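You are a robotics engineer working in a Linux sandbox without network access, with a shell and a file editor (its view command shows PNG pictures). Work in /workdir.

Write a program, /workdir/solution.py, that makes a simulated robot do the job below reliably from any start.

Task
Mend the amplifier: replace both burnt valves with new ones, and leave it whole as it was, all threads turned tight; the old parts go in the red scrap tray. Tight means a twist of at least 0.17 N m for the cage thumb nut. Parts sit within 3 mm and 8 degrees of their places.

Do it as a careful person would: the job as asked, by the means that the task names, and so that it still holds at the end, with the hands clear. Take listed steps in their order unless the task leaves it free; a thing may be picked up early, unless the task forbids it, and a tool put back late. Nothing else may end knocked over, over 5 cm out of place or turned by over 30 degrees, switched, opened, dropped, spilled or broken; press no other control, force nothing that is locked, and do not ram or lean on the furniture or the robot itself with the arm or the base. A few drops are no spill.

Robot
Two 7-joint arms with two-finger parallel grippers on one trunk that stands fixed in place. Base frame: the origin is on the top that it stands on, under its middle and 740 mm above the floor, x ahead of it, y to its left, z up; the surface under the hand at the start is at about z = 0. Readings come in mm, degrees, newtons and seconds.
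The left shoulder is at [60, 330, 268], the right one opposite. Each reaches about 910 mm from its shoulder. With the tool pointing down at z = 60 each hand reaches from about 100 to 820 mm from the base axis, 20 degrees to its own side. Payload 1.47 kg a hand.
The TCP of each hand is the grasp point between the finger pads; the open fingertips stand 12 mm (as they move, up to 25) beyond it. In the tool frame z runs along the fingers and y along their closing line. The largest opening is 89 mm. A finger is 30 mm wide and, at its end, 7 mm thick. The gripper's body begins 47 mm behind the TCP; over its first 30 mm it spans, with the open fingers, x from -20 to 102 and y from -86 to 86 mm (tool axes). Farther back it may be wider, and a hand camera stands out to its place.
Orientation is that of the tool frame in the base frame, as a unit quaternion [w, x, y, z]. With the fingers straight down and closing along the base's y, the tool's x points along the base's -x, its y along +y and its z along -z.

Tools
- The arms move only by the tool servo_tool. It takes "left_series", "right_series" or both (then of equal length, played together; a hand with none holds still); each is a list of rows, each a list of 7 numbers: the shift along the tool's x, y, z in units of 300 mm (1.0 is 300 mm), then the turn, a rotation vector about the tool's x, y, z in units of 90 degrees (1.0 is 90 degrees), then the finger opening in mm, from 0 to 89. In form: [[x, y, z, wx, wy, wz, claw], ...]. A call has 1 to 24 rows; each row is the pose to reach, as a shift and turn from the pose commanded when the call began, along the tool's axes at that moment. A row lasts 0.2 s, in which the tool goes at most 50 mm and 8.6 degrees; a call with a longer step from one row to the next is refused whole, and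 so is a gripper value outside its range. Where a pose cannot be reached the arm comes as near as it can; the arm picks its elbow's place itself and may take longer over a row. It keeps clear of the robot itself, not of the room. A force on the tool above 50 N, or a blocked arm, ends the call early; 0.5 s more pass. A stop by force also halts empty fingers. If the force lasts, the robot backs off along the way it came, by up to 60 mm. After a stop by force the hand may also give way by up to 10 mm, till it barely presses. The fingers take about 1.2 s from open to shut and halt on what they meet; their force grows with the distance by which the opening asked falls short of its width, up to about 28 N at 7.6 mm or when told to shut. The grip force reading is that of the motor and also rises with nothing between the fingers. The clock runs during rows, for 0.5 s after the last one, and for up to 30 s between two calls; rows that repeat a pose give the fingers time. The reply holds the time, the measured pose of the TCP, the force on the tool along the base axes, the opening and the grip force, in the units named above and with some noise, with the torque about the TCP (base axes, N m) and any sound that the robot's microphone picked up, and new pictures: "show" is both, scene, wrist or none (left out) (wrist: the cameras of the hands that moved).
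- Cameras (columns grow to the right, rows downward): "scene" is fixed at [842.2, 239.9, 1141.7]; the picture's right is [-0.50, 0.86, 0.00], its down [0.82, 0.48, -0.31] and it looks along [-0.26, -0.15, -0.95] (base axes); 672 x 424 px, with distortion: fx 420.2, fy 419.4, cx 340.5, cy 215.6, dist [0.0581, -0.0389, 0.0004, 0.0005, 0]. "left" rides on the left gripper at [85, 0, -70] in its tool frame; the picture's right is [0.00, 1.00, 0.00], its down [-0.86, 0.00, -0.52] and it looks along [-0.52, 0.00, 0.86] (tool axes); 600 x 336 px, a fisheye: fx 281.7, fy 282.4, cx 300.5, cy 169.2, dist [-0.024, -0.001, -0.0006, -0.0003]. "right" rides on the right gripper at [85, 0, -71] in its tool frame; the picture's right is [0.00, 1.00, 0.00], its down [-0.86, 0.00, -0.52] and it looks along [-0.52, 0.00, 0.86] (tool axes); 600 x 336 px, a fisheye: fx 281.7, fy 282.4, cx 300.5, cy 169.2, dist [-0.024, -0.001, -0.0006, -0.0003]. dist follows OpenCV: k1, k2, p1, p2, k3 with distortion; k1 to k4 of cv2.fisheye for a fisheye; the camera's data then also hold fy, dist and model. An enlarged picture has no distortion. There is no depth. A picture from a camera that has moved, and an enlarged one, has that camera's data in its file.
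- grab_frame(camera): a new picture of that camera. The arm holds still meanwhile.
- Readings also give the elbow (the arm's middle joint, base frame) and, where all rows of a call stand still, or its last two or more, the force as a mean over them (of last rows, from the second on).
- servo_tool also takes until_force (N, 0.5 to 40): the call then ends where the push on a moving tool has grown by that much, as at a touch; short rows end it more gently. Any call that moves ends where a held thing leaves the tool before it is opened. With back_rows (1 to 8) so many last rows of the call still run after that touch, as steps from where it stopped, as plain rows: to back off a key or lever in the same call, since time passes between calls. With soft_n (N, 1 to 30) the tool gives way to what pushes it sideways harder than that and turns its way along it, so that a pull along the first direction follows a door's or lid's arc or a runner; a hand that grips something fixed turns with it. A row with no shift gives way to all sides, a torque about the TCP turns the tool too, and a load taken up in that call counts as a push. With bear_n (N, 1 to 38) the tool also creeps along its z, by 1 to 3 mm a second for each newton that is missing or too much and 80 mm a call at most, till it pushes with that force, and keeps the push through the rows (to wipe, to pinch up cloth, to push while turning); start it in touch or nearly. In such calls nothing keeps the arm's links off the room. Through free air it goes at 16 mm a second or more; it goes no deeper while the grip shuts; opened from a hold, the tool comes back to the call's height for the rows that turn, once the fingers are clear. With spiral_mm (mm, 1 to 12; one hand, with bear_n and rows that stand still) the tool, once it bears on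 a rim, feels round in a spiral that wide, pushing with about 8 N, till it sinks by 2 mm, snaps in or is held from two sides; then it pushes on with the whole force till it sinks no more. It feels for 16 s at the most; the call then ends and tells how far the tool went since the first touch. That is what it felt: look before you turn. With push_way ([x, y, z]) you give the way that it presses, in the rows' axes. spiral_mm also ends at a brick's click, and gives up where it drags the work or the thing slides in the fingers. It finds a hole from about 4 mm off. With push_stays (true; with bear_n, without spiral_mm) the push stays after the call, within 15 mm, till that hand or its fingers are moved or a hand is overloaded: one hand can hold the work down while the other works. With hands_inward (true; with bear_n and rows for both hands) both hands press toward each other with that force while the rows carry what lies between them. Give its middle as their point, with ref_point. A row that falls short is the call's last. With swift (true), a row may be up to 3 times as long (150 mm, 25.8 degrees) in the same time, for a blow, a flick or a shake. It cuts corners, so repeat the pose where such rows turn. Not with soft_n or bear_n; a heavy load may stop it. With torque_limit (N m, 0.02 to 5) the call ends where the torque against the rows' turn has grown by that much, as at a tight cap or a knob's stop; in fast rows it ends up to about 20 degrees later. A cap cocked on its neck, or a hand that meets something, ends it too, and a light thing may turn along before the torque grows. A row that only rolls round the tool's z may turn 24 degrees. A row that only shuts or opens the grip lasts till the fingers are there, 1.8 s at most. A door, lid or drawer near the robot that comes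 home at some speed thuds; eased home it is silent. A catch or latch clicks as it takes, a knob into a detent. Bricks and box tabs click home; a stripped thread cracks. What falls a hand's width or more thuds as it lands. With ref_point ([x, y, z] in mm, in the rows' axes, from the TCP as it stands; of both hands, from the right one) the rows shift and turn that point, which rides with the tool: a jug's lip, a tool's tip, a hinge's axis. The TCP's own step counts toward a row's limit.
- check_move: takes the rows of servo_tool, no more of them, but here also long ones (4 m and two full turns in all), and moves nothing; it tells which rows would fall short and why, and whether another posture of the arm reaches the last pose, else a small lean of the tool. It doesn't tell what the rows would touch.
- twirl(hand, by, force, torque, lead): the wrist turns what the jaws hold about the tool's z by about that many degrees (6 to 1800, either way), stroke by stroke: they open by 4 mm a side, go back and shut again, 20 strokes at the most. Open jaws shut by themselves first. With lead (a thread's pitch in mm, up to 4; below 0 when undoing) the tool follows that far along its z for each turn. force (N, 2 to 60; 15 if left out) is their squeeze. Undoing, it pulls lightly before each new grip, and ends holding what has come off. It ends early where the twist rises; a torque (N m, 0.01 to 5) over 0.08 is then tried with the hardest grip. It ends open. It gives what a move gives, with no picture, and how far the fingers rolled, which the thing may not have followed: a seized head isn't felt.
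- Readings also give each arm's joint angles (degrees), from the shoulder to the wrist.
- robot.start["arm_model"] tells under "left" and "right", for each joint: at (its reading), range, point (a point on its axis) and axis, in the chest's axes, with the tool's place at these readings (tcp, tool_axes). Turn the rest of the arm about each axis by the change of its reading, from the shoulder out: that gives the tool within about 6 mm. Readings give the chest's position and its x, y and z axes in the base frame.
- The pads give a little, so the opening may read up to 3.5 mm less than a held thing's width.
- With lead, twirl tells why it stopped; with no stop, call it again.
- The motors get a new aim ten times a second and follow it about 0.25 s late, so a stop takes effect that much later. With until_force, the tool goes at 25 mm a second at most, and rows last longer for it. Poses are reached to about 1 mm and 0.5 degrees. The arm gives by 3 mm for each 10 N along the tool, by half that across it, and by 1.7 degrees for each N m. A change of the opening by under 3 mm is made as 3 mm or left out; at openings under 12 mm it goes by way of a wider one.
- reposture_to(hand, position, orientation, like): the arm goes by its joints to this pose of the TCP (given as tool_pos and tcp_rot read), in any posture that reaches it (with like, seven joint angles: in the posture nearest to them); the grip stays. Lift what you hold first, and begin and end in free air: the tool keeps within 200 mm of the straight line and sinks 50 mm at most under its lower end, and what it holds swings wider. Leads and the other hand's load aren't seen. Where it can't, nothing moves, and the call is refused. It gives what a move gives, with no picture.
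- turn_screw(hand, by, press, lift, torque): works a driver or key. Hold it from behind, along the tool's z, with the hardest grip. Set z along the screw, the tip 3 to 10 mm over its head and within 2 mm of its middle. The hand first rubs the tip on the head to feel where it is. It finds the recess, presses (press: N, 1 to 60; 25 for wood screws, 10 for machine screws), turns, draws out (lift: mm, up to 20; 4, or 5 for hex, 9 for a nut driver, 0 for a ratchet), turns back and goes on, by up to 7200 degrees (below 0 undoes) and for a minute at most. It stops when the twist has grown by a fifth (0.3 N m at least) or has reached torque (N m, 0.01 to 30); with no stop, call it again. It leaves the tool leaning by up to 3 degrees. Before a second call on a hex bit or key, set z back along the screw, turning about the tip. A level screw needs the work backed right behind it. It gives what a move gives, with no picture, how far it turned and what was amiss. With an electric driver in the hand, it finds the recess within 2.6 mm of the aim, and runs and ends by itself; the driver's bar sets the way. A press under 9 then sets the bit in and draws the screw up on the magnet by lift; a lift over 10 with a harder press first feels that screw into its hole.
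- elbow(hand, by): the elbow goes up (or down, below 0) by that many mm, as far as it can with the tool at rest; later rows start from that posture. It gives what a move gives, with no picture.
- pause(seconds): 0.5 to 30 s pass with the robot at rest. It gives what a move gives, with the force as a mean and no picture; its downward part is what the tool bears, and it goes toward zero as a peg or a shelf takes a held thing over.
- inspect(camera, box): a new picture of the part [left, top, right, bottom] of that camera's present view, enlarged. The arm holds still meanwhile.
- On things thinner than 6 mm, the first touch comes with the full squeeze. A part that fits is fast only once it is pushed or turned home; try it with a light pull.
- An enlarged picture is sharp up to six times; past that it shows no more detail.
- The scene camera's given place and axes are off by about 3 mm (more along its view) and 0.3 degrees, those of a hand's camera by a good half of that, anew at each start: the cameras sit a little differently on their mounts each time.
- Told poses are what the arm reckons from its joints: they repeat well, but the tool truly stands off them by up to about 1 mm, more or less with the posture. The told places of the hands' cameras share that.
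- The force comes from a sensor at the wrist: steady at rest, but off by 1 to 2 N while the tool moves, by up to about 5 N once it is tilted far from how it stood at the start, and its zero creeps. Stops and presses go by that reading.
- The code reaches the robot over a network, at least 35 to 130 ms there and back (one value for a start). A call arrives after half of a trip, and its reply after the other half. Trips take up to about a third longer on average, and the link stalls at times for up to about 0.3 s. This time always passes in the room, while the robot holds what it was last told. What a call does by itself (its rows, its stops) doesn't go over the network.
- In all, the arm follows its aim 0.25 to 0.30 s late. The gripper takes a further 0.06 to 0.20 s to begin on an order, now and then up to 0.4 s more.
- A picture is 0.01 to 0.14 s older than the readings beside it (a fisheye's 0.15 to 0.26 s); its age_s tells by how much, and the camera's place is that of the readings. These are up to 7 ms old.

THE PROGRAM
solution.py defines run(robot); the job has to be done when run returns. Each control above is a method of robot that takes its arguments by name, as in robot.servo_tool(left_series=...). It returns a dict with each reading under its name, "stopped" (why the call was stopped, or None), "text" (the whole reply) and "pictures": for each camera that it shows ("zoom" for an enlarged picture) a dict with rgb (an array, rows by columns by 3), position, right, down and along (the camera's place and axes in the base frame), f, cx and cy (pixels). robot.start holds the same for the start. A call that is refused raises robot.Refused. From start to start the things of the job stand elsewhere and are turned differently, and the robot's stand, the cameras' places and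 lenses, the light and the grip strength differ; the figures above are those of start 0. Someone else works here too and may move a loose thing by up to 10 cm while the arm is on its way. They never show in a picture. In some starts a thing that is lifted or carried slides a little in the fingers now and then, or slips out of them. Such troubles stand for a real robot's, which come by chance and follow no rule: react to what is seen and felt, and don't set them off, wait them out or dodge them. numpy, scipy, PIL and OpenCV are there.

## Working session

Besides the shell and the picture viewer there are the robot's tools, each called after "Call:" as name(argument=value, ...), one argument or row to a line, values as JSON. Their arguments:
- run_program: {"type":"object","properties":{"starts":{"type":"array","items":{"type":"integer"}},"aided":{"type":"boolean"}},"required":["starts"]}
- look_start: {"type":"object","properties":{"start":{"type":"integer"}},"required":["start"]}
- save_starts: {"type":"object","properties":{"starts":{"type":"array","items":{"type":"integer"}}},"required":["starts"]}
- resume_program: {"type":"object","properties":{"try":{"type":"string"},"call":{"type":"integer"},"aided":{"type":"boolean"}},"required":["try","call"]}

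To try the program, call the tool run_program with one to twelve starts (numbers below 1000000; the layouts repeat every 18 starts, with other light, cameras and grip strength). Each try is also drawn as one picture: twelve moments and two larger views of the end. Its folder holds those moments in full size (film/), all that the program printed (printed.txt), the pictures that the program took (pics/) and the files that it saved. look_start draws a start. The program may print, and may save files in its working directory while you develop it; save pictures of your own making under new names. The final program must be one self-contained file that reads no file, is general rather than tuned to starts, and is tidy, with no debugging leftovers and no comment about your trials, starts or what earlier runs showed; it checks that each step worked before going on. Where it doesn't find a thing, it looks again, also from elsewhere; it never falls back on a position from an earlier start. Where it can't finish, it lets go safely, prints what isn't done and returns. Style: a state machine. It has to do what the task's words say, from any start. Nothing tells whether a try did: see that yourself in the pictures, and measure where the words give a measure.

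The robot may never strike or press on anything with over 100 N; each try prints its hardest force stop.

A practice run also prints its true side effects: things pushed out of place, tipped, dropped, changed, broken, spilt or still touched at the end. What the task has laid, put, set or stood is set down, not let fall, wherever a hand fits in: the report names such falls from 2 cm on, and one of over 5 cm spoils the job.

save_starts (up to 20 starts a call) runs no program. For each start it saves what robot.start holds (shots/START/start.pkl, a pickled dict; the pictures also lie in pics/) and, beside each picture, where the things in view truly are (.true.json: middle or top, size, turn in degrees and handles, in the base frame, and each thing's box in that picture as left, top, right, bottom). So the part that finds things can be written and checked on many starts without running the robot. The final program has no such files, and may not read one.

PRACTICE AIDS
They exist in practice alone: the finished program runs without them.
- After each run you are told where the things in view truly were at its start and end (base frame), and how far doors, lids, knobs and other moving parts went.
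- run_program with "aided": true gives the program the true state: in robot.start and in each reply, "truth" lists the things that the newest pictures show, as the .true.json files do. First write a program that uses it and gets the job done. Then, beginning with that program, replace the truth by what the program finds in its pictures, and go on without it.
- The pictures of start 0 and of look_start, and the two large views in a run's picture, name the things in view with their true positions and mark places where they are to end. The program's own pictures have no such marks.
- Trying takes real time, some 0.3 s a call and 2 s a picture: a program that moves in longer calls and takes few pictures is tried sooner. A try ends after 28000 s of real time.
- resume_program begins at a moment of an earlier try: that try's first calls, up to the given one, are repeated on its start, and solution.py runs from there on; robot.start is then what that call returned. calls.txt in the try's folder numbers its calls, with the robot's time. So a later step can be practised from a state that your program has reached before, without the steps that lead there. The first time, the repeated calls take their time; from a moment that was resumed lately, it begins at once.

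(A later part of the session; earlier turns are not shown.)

```bash
cd /workdir; ls; wc -l src/*.py; cat mk.sh
```

```text
__pycache__
cpk.py
dbg.py
ed.py
lab.py
m1.py
m10.py
m2.py
m3.py
m4.py
m5.py
m6.py
m7.py
m8.py
m9.py
m_a.txt
m_b.txt
mk.sh
mock.py
mocks.sh
mont.py
old
p1.py
p2.py
p3.py
p4.py
pics
pk.py
runs
shots
solution.py
src
start0
sumtruth.py
t1.py
t10.py
t11.py
t12.py
t13.py
t14.py
t15.py
t16.py
t17.py
t18.py
t19.py
t2.py
t20.py
t21.py
t22.py
t23.py
t24.py
t25.py
t26.py
t27.py
t28.py
t29.py
t3.py
t30.py
t31.py
t32.py
t33.py
t34.py
t35.py
t36.py
t37.py
t38.py
t39.py
t4.py
t40.py
t41.py
t42.py
t43.py
t44.py
t45.py
t46.py
t47.py
t48.py
t49.py
t5.py
t50.py
t51.py
t52.py
t53.py
t54.py
t55.py
t56.py
t57.py
t6.py
t7.py
t8.py
t9.py
ts.sh
tt.sh
tv.sh
v
   147 src/a_geom.py
   251 src/b_arm.py
    70 src/base0.py
   136 src/c_view.py
   200 src/d_fit.py
    91 src/dev.py
    19 src/e1.py
     1 src/e10.py
     3 src/e11.py
     3 src/e12.py
    29 src/e13.py
     4 src/e14.py
    23 src/e15.py
    27 src/e16.py
    17 src/e17.py
    10 src/e18.py
    33 src/e19.py
    22 src/e2.py
     5 src/e20.py
    18 src/e21.py
    33 src/e22.py
    31 src/e3.py
    25 src/e4.py
    57 src/e5.py
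    39 src/e6.py
    25 src/e7.py
    17 src/e8.py
    32 src/e9.py
    79 src/e_plan.py
   259 src/f_things.py
   169 src/g_room.py
   574 src/h_hand.py
   735 src/i_job.py
  3184 total
#!/bin/bash
# mk.sh name... : solution.py = library + named parts
cd /workdir/src; cat [a-z]_*.py $(for n in "$@"; do echo $n.py; done) > ../solution.py; python3 -m py_compile ../solution.py
```

```bash
cd /workdir; cat src/h_hand.py
```

```text
# ---------------------------------------------------------------- a hand that knows the room

NUT_GRIP, CAGE_GRIP, VALVE_GRIP = 27.5, 85.0, 32.0
NUT_WIDTH, CAGE_WIDTH, GLASS_WIDTH, PAD_HALF = 24.8, 52.0, 28.8, 15.0
STRIPE_SIDES = (55, -55, 70, -70, 90, -90, 120, -120)
LOW_FLIGHT, ROLL, WIDE_GAPE, NARROW_GAPE = 110.0, 21.0, 46.0, 39.0
TIGHT = 0.26
ELBOW_UP = (0, -20, 0, 90, 0, 100, 0)
Entry = collections.namedtuple("Entry", "on_rim gone_in force spacing")
ENTRIES = {"valve": Entry(14, 10.8, 7, 1.5), "nut": Entry(11, 8.5, 6, 1.2), "cage": Entry(13, 7, 3, 1.8)}
PROBES = np.array(ring(0, 1, 0) + ring(-1, 6, 0) + ring(0, 1, 0) + ring(-2, 9, 0))


def from_above(pose, height, side):
    """The tool on a part's axis at that height, its camera turned by side from the part's x."""
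    return pose * Pose(EZ * height, pointing_down(side))


def by_the_edge(pose, reach):
    """The tool over a nut, with the pads reaching only so far past its middle along its x."""
    return from_above(pose.moved(pose.R[:, 0] * (reach - PAD_HALF)), NUT_GRIP, 180)


def nut_grips(nut):
    """Ways to take a loose nut from above: (cost, tool pose). By a wall the pads are set off and the tool leans."""
    footing, grips = nut * NUT_ON_RIM.inverse() if on_edge(nut) else nut, []
    for side, offset, lean in itertools.product(range(0, 360, 15), (0, 8, -8, 11, -11, 14, -14), (0, 8, -8, 16, -16)):
        tips = level(side) * offset + EZ * (NUT_GRIP - fingertip(NUT_WIDTH) + PAD_HALF * math.radians(abs(lean)))
        askew = abs(wrap(side, 180)) if on_edge(nut) else 0
        grips.append(((offset / 5) ** 2 + (lean / 6) ** 2 + askew / 15,
                      footing * Pose(tips, pointing_down(side, lean)).advanced(-fingertip(NUT_WIDTH))))
    return grips


def leans(pose):
    return angle_between(pose.R[:, 2], EZ) > 4


def rolled_for(hold):
    """The turn about a held valve's axis that brings the hand to the side of its x."""
    return flat_pose(0, 0, -heading(hold.R.T @ vec(0.3, 0, -1)))


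class Hand(Arm):
    """An arm that finds its way round the things, looks at them, takes them and lets them go."""

    def __init__(self, link, side, room):
        super().__init__(link, side)
        self.room, self.other, self.calibrations = room, None, 0
        self.home = Pose((420, 380 if side == "left" else -380, 360), pointing_down(0))
        self.home_joints = self.chain.solve(self.home, ELBOW_UP, upright=True)

    # ---- finding ways

    def outward(self, point):
        return heading(point - self.chain.shoulder)

    def span(self, point):
        return norm((point - self.chain.shoulder)[:2])

    def easiest(self, point, sides):
        """The camera's headings, those first that leave the wrist most room."""
        return sorted(sides, key=lambda side: abs(wrap(side - self.outward(point))))

    def skin(self, claw):
        if self.load:
            return np.vstack([gripper_points(self.load.width), self.load.points(self.load.hold)])
        return gripper_points(claw)

    def load_boxes(self):
        return [self.load.box(self.pose * self.load.hold)] if self.load else []

    def obstacles(self):
        """What the forearm, and what the upper arm, could run into."""
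        room = self.room
        return room.boxes_above(LOW_FLIGHT - 5), [leaflet_ridge(room.leaflet)] if room.leaflet else []

    def reaches(self, *poses):
        """Whether the tool gets from its home through these poses with the wrist off its stop."""
        start, joints, obstacles = self.home, self.home_joints, self.obstacles()
        for pose in poses:
            course = self.course(pose, start, joints, obstacles)
            if course is None or abs(course[1][6]) > self.chain.high[6] - 12:
                return False
            start, joints = pose, course[1]
        return True

    def is_clear(self, poses, skin):
        """Whether a way keeps off the things, the other arm and whatever else lies on the table."""
        poses = [a.toward(b, share) for a, b in zip(poses, poses[1:]) for share in (0, 0.33, 0.67)] + poses[-1:]
        world = np.array([pose(skin) for pose in poses])
        other = self.other.shape() + self.other.load_boxes()
        gaps = np.minimum(self.room.clearance(poses, skin), distance_to(other, world).min(1))
        heights = world[..., 2].min(1)
        gap, height = 22.0, LOW_FLIGHT
        for end in (0, -1):
            away = np.linalg.norm((world - world[end])[..., :2], axis=-1).max(1)
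            gap = np.minimum(gap, gaps[end] - 2 + 0.2 * away)
            height = np.minimum(height, heights[end] - 10 + np.maximum(0, away - 60))
        return bool(np.all((gaps >= gap) & (heights >= height)))

    def way_to(self, goal, skin):
        """The poses on a clear way to the goal, straight or over the things; or None."""
        obstacles = self.obstacles()
        for height in (0, 150, 200, 250, 300, 370):
            raised = [pose.moved(EZ * (height - pose.p[2])) for pose in (self.aim, goal) if pose.p[2] < height - 10]
            if height and not raised:
                continue
            poses, joints = [self.aim], self.joints
            for station in raised + [goal]:
                course = self.course(station, poses[-1], joints, obstacles)
                if course is None:
                    break
                poses, joints = poses + course[0] + course[0][-1:], course[1]
            else:
                if self.is_clear(poses, skin):
                    return poses
        return None

    # ---- moving

    def try_flight(self, goal, claw=None):
        """Goes to the goal through free air, slowly where it sinks low. Tells whether there was a way."""
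        claw = self.claw if claw is None or self.load else claw
        if max(self.aim.gap(goal)) < 0.5 and claw == self.claw:
            return True
        skin = self.skin(max(claw, self.claw))
        poses = self.way_to(goal, skin)
        if poses is None:
            return False
        rows = []
        for a, b in zip(poses, poses[1:] + poses[-1:]):
            sinks = b.p[2] < a.p[2] - 5 and b(skin)[:, 2].min() < LOW_FLIGHT - 10
            rows += self.line(a, b, claw, 16 if sinks else 50, 25)
        ending = self.upright_joints(goal)
        leg = 5 if ending is not None and self.arm_room(ending, self.obstacles())[1] < 45 else 24
        for first in range(0, len(rows), leg):
            self.check_free(self.play(rows[first:first + leg], swift=True))
            self.raise_elbow()
        if max(self.pose.gap(goal)) > 3:
            self.aim = self.pose
            self.move(goal, rest=1)
        return max(self.pose.gap(goal)) < 4

    def fly(self, goal, claw=None):
        if not (self.try_flight(goal, claw) or self.try_flight(self.home, claw) and self.try_flight(goal, claw)):
            raise Setback(f"the {self.side} hand finds no way to {goal.p.round()}")

    def upright_joints(self, pose):
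        return self.chain.solve(pose, np.r_[ELBOW_UP[:3], self.joints[3:]], upright=True)

    def raise_elbow(self):
        """Brings an elbow that has swung aside back on top, if the tool has room to sway meanwhile."""
        joints = self.joints
        if self.chain.swivel(joints) < 12 and abs(joints[2]) < 60:
            return
        upright = self.upright_joints(self.aim)
        if upright is None or abs(upright[6]) > self.chain.high[6] - 4:
            return
        sway = [self.chain.forward(between)[0] for between in np.linspace(joints, upright, 9)]
        if self.is_clear(sway, self.skin(self.claw)):
            self.check_free(self.reposture(upright))

    def go_home(self):
        if max(self.aim.gap(self.home)) > 3:
            self.fly(self.home, 89)

    def check_free(self, stopped):
        """Makes sure that a move has met nothing."""
        self.check_load()
        if not stopped and norm(self.force) > 15:
            self.go(self.pose)
            stopped = "it presses on something"
        if stopped:
            raise Setback(f"the {self.side} hand was stopped: {stopped}")

    def move(self, *poses, **options):
        """A straight move that is to meet nothing."""
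        self.check_free(self.go(*poses, **options))

    def feel(self, goal, force, step=5.0):
        """A slow straight move. Tells whether it met something."""
        stopped = self.go(goal, step=step, until_force=force)
        self.check_load()
        return bool(stopped)

    def push_down(self, limit, lowest, idle_twist=None):
        """Pushes down in short steps to a snap, that force or that height, trimming out the arm's sideways give.

        Given the twist that the wrist reads in free air, it also turns the way that a key leads the load."""
        line, snaps = self.pose, self.link.snaps
        for _ in range(14):
            here, force = self.pose, self.force
            if self.link.snaps > snaps or force[2] > limit or here.p[2] < lowest:
                break
            if idle_twist is not None:
                line = Pose(line.p, turn(EZ, np.clip(30 * (self.torque[2] - idle_twist), -2, 2)) @ line.R)
            trim = (line.p - here.p + 0.15 * force) * (1, 1, 0)
            if self.go(Pose(self.aim.p + trim - 3.5 * EZ, line.R @ here.R.T @ self.aim.R), rest=1):
                break
        self.go(Pose((*line.p[:2], self.pose.p[2]), line.R), step=5)
        self.check_load()

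    def line_up(self, goal):
        """Goes to the goal exactly."""
        self.move(goal, step=25)
        self.settle(goal)

    def wind_up(self, direction):
        """Rolls the wrist to the end from which it can turn furthest that way, and returns how far that is."""
        back, forth = self.roll_room()
        self.play(self.rolls(self.aim, (back + 6) if direction > 0 else (forth - 6), self.claw))
        return direction * (forth - back - 12)

    def wrench(self, idle_twist):
        """Rolls on in small steps until the nut is tight, and returns the twist that it bears; or None.

        It goes by plain steps, since the wrist springs back after a stop."""
        twists = [0.0, 0.0]
        while len(twists) < 40 and self.roll_room()[1] > 10:
            self.play(self.rolls(self.aim, 3, self.claw))
            twists.append(self.torque[2] - idle_twist)
            if np.mean(twists[-3:]) >= TIGHT:
                return np.mean(twists[-3:])
            if len(twists) > 10 and np.mean(np.abs(twists[-8:])) < 0.05:
                break
        return None

    def draw_back(self, distance):
        """Backs off along the tool's axis, or straight up where that way is barred."""
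        back = self.aim.advanced(-distance)
        if not self.course(back, self.aim, self.joints) or self.feel(back, 20 if self.load else 6, 10):
            self.feel(self.aim.moved(EZ * distance), 20, 10)

    def withdraw(self):
        """Draws back from whatever the fingers are close to."""
        self.grip(self.claw if self.load else max(self.claw, min(89, self.opening + 8)), rest=1)
        near = self.room.amplifier and self.room.clearance([self.aim], self.skin(self.claw))[0] < 25
        if near or norm(self.aim.p - self.other.aim.p) < 200:
            self.draw_back(60)
        self.check_load()

    # ---- looking

    def try_look(self, point, radius, distance, side=None, slant=18.0):
        """A close-up of the point from about that side, with the tool leaning outward if it is far; or None."""
        outward = self.outward(point)
        side = outward if side is None else side
        for further, swing, lean in itertools.product((0, 70), (0, 35, -35, 70, -70), (0, 15, 30)):
            axes = turn(level(outward - 90), lean) @ pointing_down(side + swing)
            goal = self.camera.vantage(point, axes, distance + further, slant)
            if self.room.clearance([goal], self.skin(89))[0] > 12 and self.try_flight(goal, 89):
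                view = self.camera.close_up(point, radius)
                view.screens += self.load_boxes() + self.other.load_boxes()
                return view
        return None

    def look(self, point, radius, distance, side=None, slant=18.0):
        view = self.try_look(point, radius, distance, side, slant)
        if view is None:
            raise Setback(f"the {self.side} camera gets no view of {point.round()}")
        return view

    def look_round(self, point, radius, distance, swings=(70, -70)):
        """Close-ups from those of several sides that the hand gets to."""
        views = [self.try_look(point, radius, distance, self.outward(point) + swing, 16) for swing in swings]
        return [view for view in views if view]

    def calibrate(self, outline, pose, height, radius, distance):
        """Finds how far the camera sits off its told place, and returns the views that this took."""
        point, side = pose(EZ * height), self.outward(pose.p) + (0, 40, -40)[self.calibrations % 3]
        self.calibrations += 1
        views = [self.look(point, radius, distance, side + swing, slant)
                 for swing, slant in ((-90, 32), (90, 32), (90, 6))]
        error = mount_error(views, outline, pose, height)
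        if error is None:
            raise Setback(f"the {self.side} camera's views do not agree")
        self.camera.error = error
        return [view.placed(view.pose.moved(view.tool.R @ error)) for view in views]

    def sight(self, part, pose, slack):
        """The part's pose as the camera sees it from here, or None if it is not about there."""
        outline, middle, radius = LOOKS[part.kind]
        view = self.camera.close_up(pose(EZ * middle), radius + 4)
        screens = self.room.boxes(part) if part.kind == "valve" else ()
        fit = fit_outline([view], outline, pose, slack, screens)
        return fit.pose if fit.support > 0.45 else None

    def has_in_view(self, part):
        rim = part.pose(ring(9, 8, LOOKS[part.kind][1]))
        return not hidden_by(self.room.boxes(part), (self.pose * self.camera.mount).p, rim).any()

    def see_loose(self, part, near, swings=(70, -70)):
        """The pose of a part that lies about at that place of a floor, from close views; or None."""
        room = self.room
        outline, middle, radius = LOOKS[part.kind]
        views = self.look_round(near(EZ * max(middle, 18)), radius + 47, 230, swings)
        if not views:
            return None
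        floor, screens = near.p[2], room.boxes(part)
        if part.kind == "nut":
            return fit_loose_nut(views, near, screens)
        if part.kind == "cage":
            as_before = flat_pose(*near.p[:2], part.pose.yaw + wrap(near.yaw - part.pose.yaw, 180))
            fit = fit_outline(views, outline, as_before, [8, 8, 0, 0, 0, 6])
            return fit.pose if fit.support > 0.55 else None
        base = Plan(views, near.p, 40, 2.0, room.part_boxes(part)).locate(base_pattern(floor), [0])[0][1].p + EZ * floor
        pose = fit_loose_valve(views, base, screens)
        if pose is None and norm(base - near.p) > 10:
            pose = fit_loose_valve(views, near.p, screens)
        if pose is None or looks_burnt(views, pose) != (part in room.burnt):
            return None
        if abs(pose.R[2, 2]) > 0.15:
            return pose
        return flat_pose(*pose(EZ * VALVE_BASE)[:2], heading(pose.R[:, 2])) * resting_valve(-2, floor)

    def see_seated(self, part, seat):
        """The pose of a part that sits on that seat or a little above it, from close views; or None."""
        outline, middle, radius = LOOKS[part.kind]
        views, raised = self.look_round(seat(EZ * (middle + 5)), radius + 15, 200), seat.moved(EZ * 5)
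        if not views:
            return None
        if part.kind != "valve":
            fit = fit_outline(views, outline, raised, [2, 2, 7, 0, 0, 0])
            return fit.pose if fit.support > 0.45 else None
        screens, merits = self.room.boxes_above(seat.p[2] + 15, part), {}
        for way, lean in [(0, 0)] + [(way, 10) for way in range(0, 360, 45)]:
            guess = raised * Pose(-EZ * VALVE_TOP, turn(level(way), lean)).advanced(VALVE_TOP)
            fit = fit_outline(views, outline, guess, [2.5, 2.5, 7, 4, 4, 0], screens)
            merits[fit.support - lean / 100] = fit.pose
        return merits[max(merits)] if max(merits) > 0.45 else None

    def circle(self, pose, screens, slack):
        """Looks at a valve from over its top at three rolls; returns its pose, x toward its stripe, or None."""
        back, forth = self.roll_room()
        way, views = math.copysign(120, back + forth), []
        for roll in ((back + forth) / 2 - way, way, way):
            rows = self.rolls(self.aim, roll, self.claw)
            self.play(rows + rows[-1:] * 2)
            views.append(self.camera.close_up(pose.p, 52))
        fit = fit_outline(views, valve_outline, pose, slack, screens)
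        pose, clarity = stripe_turned(views, fit.pose, screens)
        return pose if fit.support > 0.4 and clarity > 0.12 else None

    def see_load(self):
        """Measures how the load sits between the fingers, which keep it in their middle plane."""
        part = self.load
        outline, middle, radius = LOOKS[part.kind]
        pivot = part.hold(EZ * middle) * (1, 0, 1)
        axes = axes_from(part.hold.R[:, 2] * (1, 0, 1), part.hold.R[:, 0] * (1, part.kind != "cage", 1))
        held = Pose(pivot, axes).advanced(-middle)
        view = self.camera.close_up(self.pose(pivot), radius)
        view.screens = self.finger_boxes()
        merits = {}
        for shift, tilt in ((2, 3), (6, 12), (12, 25)):
            if max(merits, default=0) < 0.58:
                fit = fit_outline([view], outline, view.tool * held, [shift, 1.5, shift, 0, tilt, 0],
                                  frame=view.tool * Pose(pivot, np.eye(3)))
                merits[fit.support - norm(fit.pose(EZ * middle) - view.tool(pivot)) / 150] = fit.pose
        self.check_load()
        if max(merits) < 0.42:
            raise Setback(f"the {part.name} is not seen as it should sit in the {self.side} hand")
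        part.hold = view.tool.inverse() * merits[max(merits)]

    # ---- choosing grips and places

    def top_grip(self, valve, pose):
        """A grip on a valve's top, and the socket that the hand can plug it into with that grip, if there is one."""
        room, skin = self.room, gripper_points(GLASS_WIDTH + 12)
        sockets = sorted(room.free_seats(valve), key=lambda socket: -self.span((room.amplifier * socket).p))
        for lean, side, socket in itertools.product((0, 14), STRIPE_SIDES, sockets):
            grip = Pose(EZ * VALVE_GRIP, pointing_down(side, lean))
            seated = room.amplifier * socket * grip
            if (room.clearance([seated, pose * grip], skin, valve).min() > 3
                    and self.reaches(seated.moved(EZ * 125), seated) and self.reaches(pose * grip)):
                return pose * grip, socket
        for side in self.easiest(pose.p, pose.yaw + np.arange(0, 360, 30)):
            tool = from_above(pose, VALVE_GRIP, side - pose.yaw)
            if room.clearance([tool], skin, valve)[0] > 3 and self.reaches(tool):
                return tool, None
        raise Setback(f"the {self.side} hand has no grip on the {valve.name}")

    def upright_grip(self, part):
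        """The handiest clear grip from above on a loose nut or cage: (tool, gape), or None."""
        room, pose, is_cage = self.room, part.pose, part.kind == "cage"
        grips = [(0.0, from_above(pose, CAGE_GRIP, side)) for side in (0, 180)] if is_cage else nut_grips(pose)
        ways, ranks = [(tool.moved(EZ * 7), tool.advanced(-50)) for _, tool in grips], []
        for extra, spare in ((0.0, 20), (2.0, 9)):
            gape = (CAGE_WIDTH if is_cage else NUT_WIDTH) + spare
            gaps = np.min([room.clearance(tools, gripper_points(gape), part) for tools in zip(*ways)], 0)
            ranks += [(cost + extra + abs(wrap(tool.yaw - self.outward(pose.p))) / 90, k, gape)
                      for k, ((cost, tool), gap) in enumerate(zip(grips, gaps)) if gap > 4]
        for _, k, gape in sorted(ranks)[:100]:
            tool = grips[k][1]
            onward = [(room.amplifier * part.seat * pose.inverse() * tool).moved(EZ * 115)] if is_cage else []
            if self.reaches(tool) and self.reaches(*onward):
                return tool, gape
        return None

    def lying_grip(self, valve, pose, uses, gape):
        """The best grip of one of these uses on a valve that lies or leans: (tool, width, gape), or None."""
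        grips = [grip for grip in valve_grips(pose) if grip[1] in uses]
        if not grips or self.span(pose.p) > 780:
            return None
        gaps = np.min([self.room.clearance([grip[2].advanced(-back) for grip in grips], gripper_points(gape), valve)
                       for back in (0, 12, 50)], 0)
        ranks = sorted((grip[0] - min(gap, 4) / 2, k) for k, (grip, gap) in enumerate(zip(grips, gaps))
                       if gap >= 1.5 + min(valve.misses, 2))
        for _, k in ranks[:60]:
            if self.reaches(grips[k][2].advanced(-60), grips[k][2]):
                return (*grips[k][2:], gape)
        return None

    def rolling_stroke(self, valve, uses):
        """How shut fingertips on top of a valve roll it toward where it can be taken so: (tool, way), or None."""
        pose, room, skin = valve.pose, self.room, gripper_points(12)
        if abs(pose.R[2, 2]) > 0.15 or self.span(pose.p) > 780:
            return None
        for distance, sign in itertools.product((15, 30, 45), (1, -1)):
            way = sign * unit(np.cross(EZ, pose.R[:, 2]))
            track = np.array([pose(EZ * z) + way * gone for z in (-30, -10, 10, 35) for gone in (10, distance)])
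            if (distance_to(room.boxes(valve), track).min() < 13
                    or not self.lying_grip(valve, pose.moved(way * distance), uses, WIDE_GAPE)):
                continue
            sides = self.easiest(pose.p, (heading(way), heading(-way)))
            for side, lean, (along, radius) in itertools.product(sides, (0, 10), ((11, 14.4), (VALVE_BASE, 16))):
                touch = pose(EZ * along) + EZ * radius - way * ROLL / 2
                tool = Pose(touch, pointing_down(side, lean)).advanced(-fingertip(12))
                ends = [tool, tool.moved(way * 2 * ROLL)]
                if room.clearance(ends, skin, valve).min() > 5 and self.reaches(tool.moved(EZ * 40), *ends):
                    return tool, way
        return None

    def toppling_hold(self):
        """The table's place in the tool's frame at which to let go of a nut that is held on edge.

        Held by its rim it hangs aslant and falls flat; held by its faces it can only be stood on its rim again."""
        nut = self.load
        skin = np.vstack([self.skin(self.claw), gripper_points(nut.width + 14)])
        places = [Pose(nut.hold(EZ * NUT_HEIGHT / 2), axes_from(nut.hold.R[:, 0], EX) @ turn(EY, slant))
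                  for slant in ((42, -42) if nut.width > 20 else (0,))]
        depths = [place.inverse()(skin)[:, 2].min() for place in places]
        return places[np.argmax(depths)].advanced(max(depths) - 2)

    def parkings(self, part, hold, reserved=()):
        """Bare places for a nut or the cage, handy to the left hand and reached with that hold, the best first."""
        room, options, left = self.room, [], self if self.side == "left" else self.other
        (length, _), (width, _), _ = EXTENTS[part.kind]
        cells = room.floor_cells[::2, ::2].reshape(-1, 3)
        floor_room = room.floor_room(reserved)
        cells = cells[floor_room(cells) > width + 10]
        costs = [norm(cell - room.amplifier.p) / 100 + max(0, 280 - norm(cell - room.block.p)) / 30
                 + max(0, self.span(cell) - 600, 3 * (left.span(cell) - 640)) / 30 for cell in cells]
        for yaw in range(0, 360, 15):
            spine = np.outer(np.linspace(-1, 1, 7) * (length - 0.6 * width), level(yaw))
            spares = floor_room(cells[:, None] + spine).min(1) - width
            side = yaw + hold.inverse().yaw
            options += [(cost - min(spare, 40) / 8 + abs(wrap(side - self.outward(cell))) / 120, *cell[:2], yaw)
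                        for cell, cost, spare in zip(cells, costs, spares) if spare > 10]
        skin = gripper_points(2 * width + 24)
        for _, x, y, yaw in sorted(options):
            tool = flat_pose(x, y, yaw) * hold.inverse()
            if (room.clearance([tool.moved(EZ * 15), tool.moved(EZ * 60)], skin).min() > 14
                    and self.reaches(tool.moved(EZ * 90), tool)):
                yield flat_pose(x, y, yaw)

    # ---- taking and letting go

    def check_load(self):
        part = self.load
        if part and self.opening < part.width - 6:
            part.state, part.pose, self.load = "missing", self.pose * part.hold, None
            raise Setback(f"the {part.name} has slipped out of the {self.side} hand")

    def close_on(self, part, tool, width, leeway=3.5):
        """Comes in along the tool's axis and shuts on the part."""
        depth, gape = (tool.p - self.aim.p) @ tool.R[:, 2], self.claw
        self.line_up(tool.advanced(-depth))
        before = self.aim
        if self.feel(before.advanced(depth), 5):
            short = (tool.p - self.pose.p) @ tool.R[:, 2]
            if short > 2.5:
                self.go(before)
                raise Setback(f"the {self.side} fingers met something {short:.0f} mm short of the {part.name}")
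        self.settle(tool)
        found = self.grip(max(12, width - 14) if width > 20 else 0)
        if abs(found - width) > leeway:
            self.grip(gape)
            self.go(before)
            raise Setback(f"the {self.side} fingers shut to {found:.0f} mm on the {part.name}")

    def carry(self, part, pose):
        """Notes that the part between the fingers, which has that pose, now goes with the hand."""
        if part.state == "loose":
            self.room.vacate(part, pose)
        part.state, part.rise, part.width, part.hold = "held", 0.0, self.opening, self.pose.inverse() * pose
        self.load, part.rolls = part, 0

    def take(self, part, pose, tool, width, leeway=3.5):
        self.close_on(part, tool, width, leeway)
        self.carry(part, pose)

    def take_over(self, part, pose, tool, width):
        """Takes the other hand's load; that hand opens and draws back."""
        giver = self.other
        self.take(part, pose, tool, width)
        giver.load = None
        giver.grip(giver.opening + 23)
        giver.move(giver.aim.advanced(-65), step=25)
        self.check_load()

    def draw_out(self, distance, step):
        """Lifts the load slowly out of its seat, and leaves it there if it does not come."""
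        start = self.aim
        stopped = self.go(start.moved(EZ * distance), step=step)
        self.check_load()
        if stopped or self.force[2] < -7:
            name = self.load.name
            self.feel(start, 8)
            self.let_go("missing", 60, 12)
            raise Setback(f"the {name} does not come out")

    def let_go(self, state, back, gape=14):
        """Opens and draws back along the tool's axis."""
        part, self.load = self.load, None
        part.state, part.pose = state, self.pose * part.hold
        self.grip(part.width + gape)
        self.draw_back(back)

    def set_down(self, tool, state):
        """Lowers the load until it rests, with the tool about there, and lets go."""
        self.fly(tool.moved(EZ * 30))
        self.move(tool.moved(EZ * 16), step=8)
        touched = self.feel(tool.moved(-EZ * 12), 2.5)
        if not touched or self.pose.p[2] > tool.p[2] + 12:
            self.move(tool.moved(EZ * 30))
            raise Setback(f"the {self.load.name} does not come to rest where it should")
        self.let_go(state, 45)

    def lay_down(self, options, floor, state, suits=lambda x, y, yaw: True):
        """Lays the held valve on a floor, at the best suitable (cost, x, y, heading of its top) within reach."""
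        valve, room = self.load, self.room
        rolled, skin = rolled_for(valve.hold), gripper_points(valve.width + 14)
        slopes = (28, 36, 45) if abs(valve.hold.R[2, 2]) > 0.8 else (-2, 15, 28)
        options = sorted((cost + slope / 10, x, y, yaw, slope) for cost, x, y, yaw in options for slope in slopes)
        for _, x, y, yaw, slope in options[:3000]:
            tool = flat_pose(x, y, yaw) * resting_valve(slope, floor) * rolled * valve.hold.inverse()
            way = [tool.moved(EZ * 3), tool.moved(EZ * 30), *(tool.advanced(-back) for back in (15, 30, 45))]
            if (room.clearance(way, skin).min() > 4 and room.clearance(way, skin[skin[:, 2] < -60]).min() > 12
                    and self.reaches(tool.moved(EZ * 100), tool, tool.advanced(-45)) and suits(x, y, yaw)
                    and self.try_flight(tool.moved(EZ * 30))):
                self.set_down(tool, state)
                valve.pose = flat_pose(x, y, yaw) * resting_valve(-2, floor)
                return
        raise Setback(f"there is no place to lay the {valve.name}")

    def lower_onto(self, seat):
        """Lowers the load onto its seat, and close round about while it stays on the rim. Tells whether it went in.

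        A load that meets the rim early has slid down between the fingers."""
        part, entry = self.load, ENTRIES[self.load.kind]
        for offset in PROBES * entry.spacing:
            self.line_up((seat * part.hold.inverse()).moved(offset + EZ * (entry.on_rim + 5)))
            self.feel(self.aim.moved(-EZ * (entry.on_rim + 9)), entry.force, 2.5)
            height = self.height_over(seat)
            if height < entry.gone_in:
                return True
            part.hold = part.hold.advanced(min(0, entry.on_rim - height))
        return False

    def height_over(self, seat):
        return (self.pose * self.load.hold).p[2] - seat.p[2]
```

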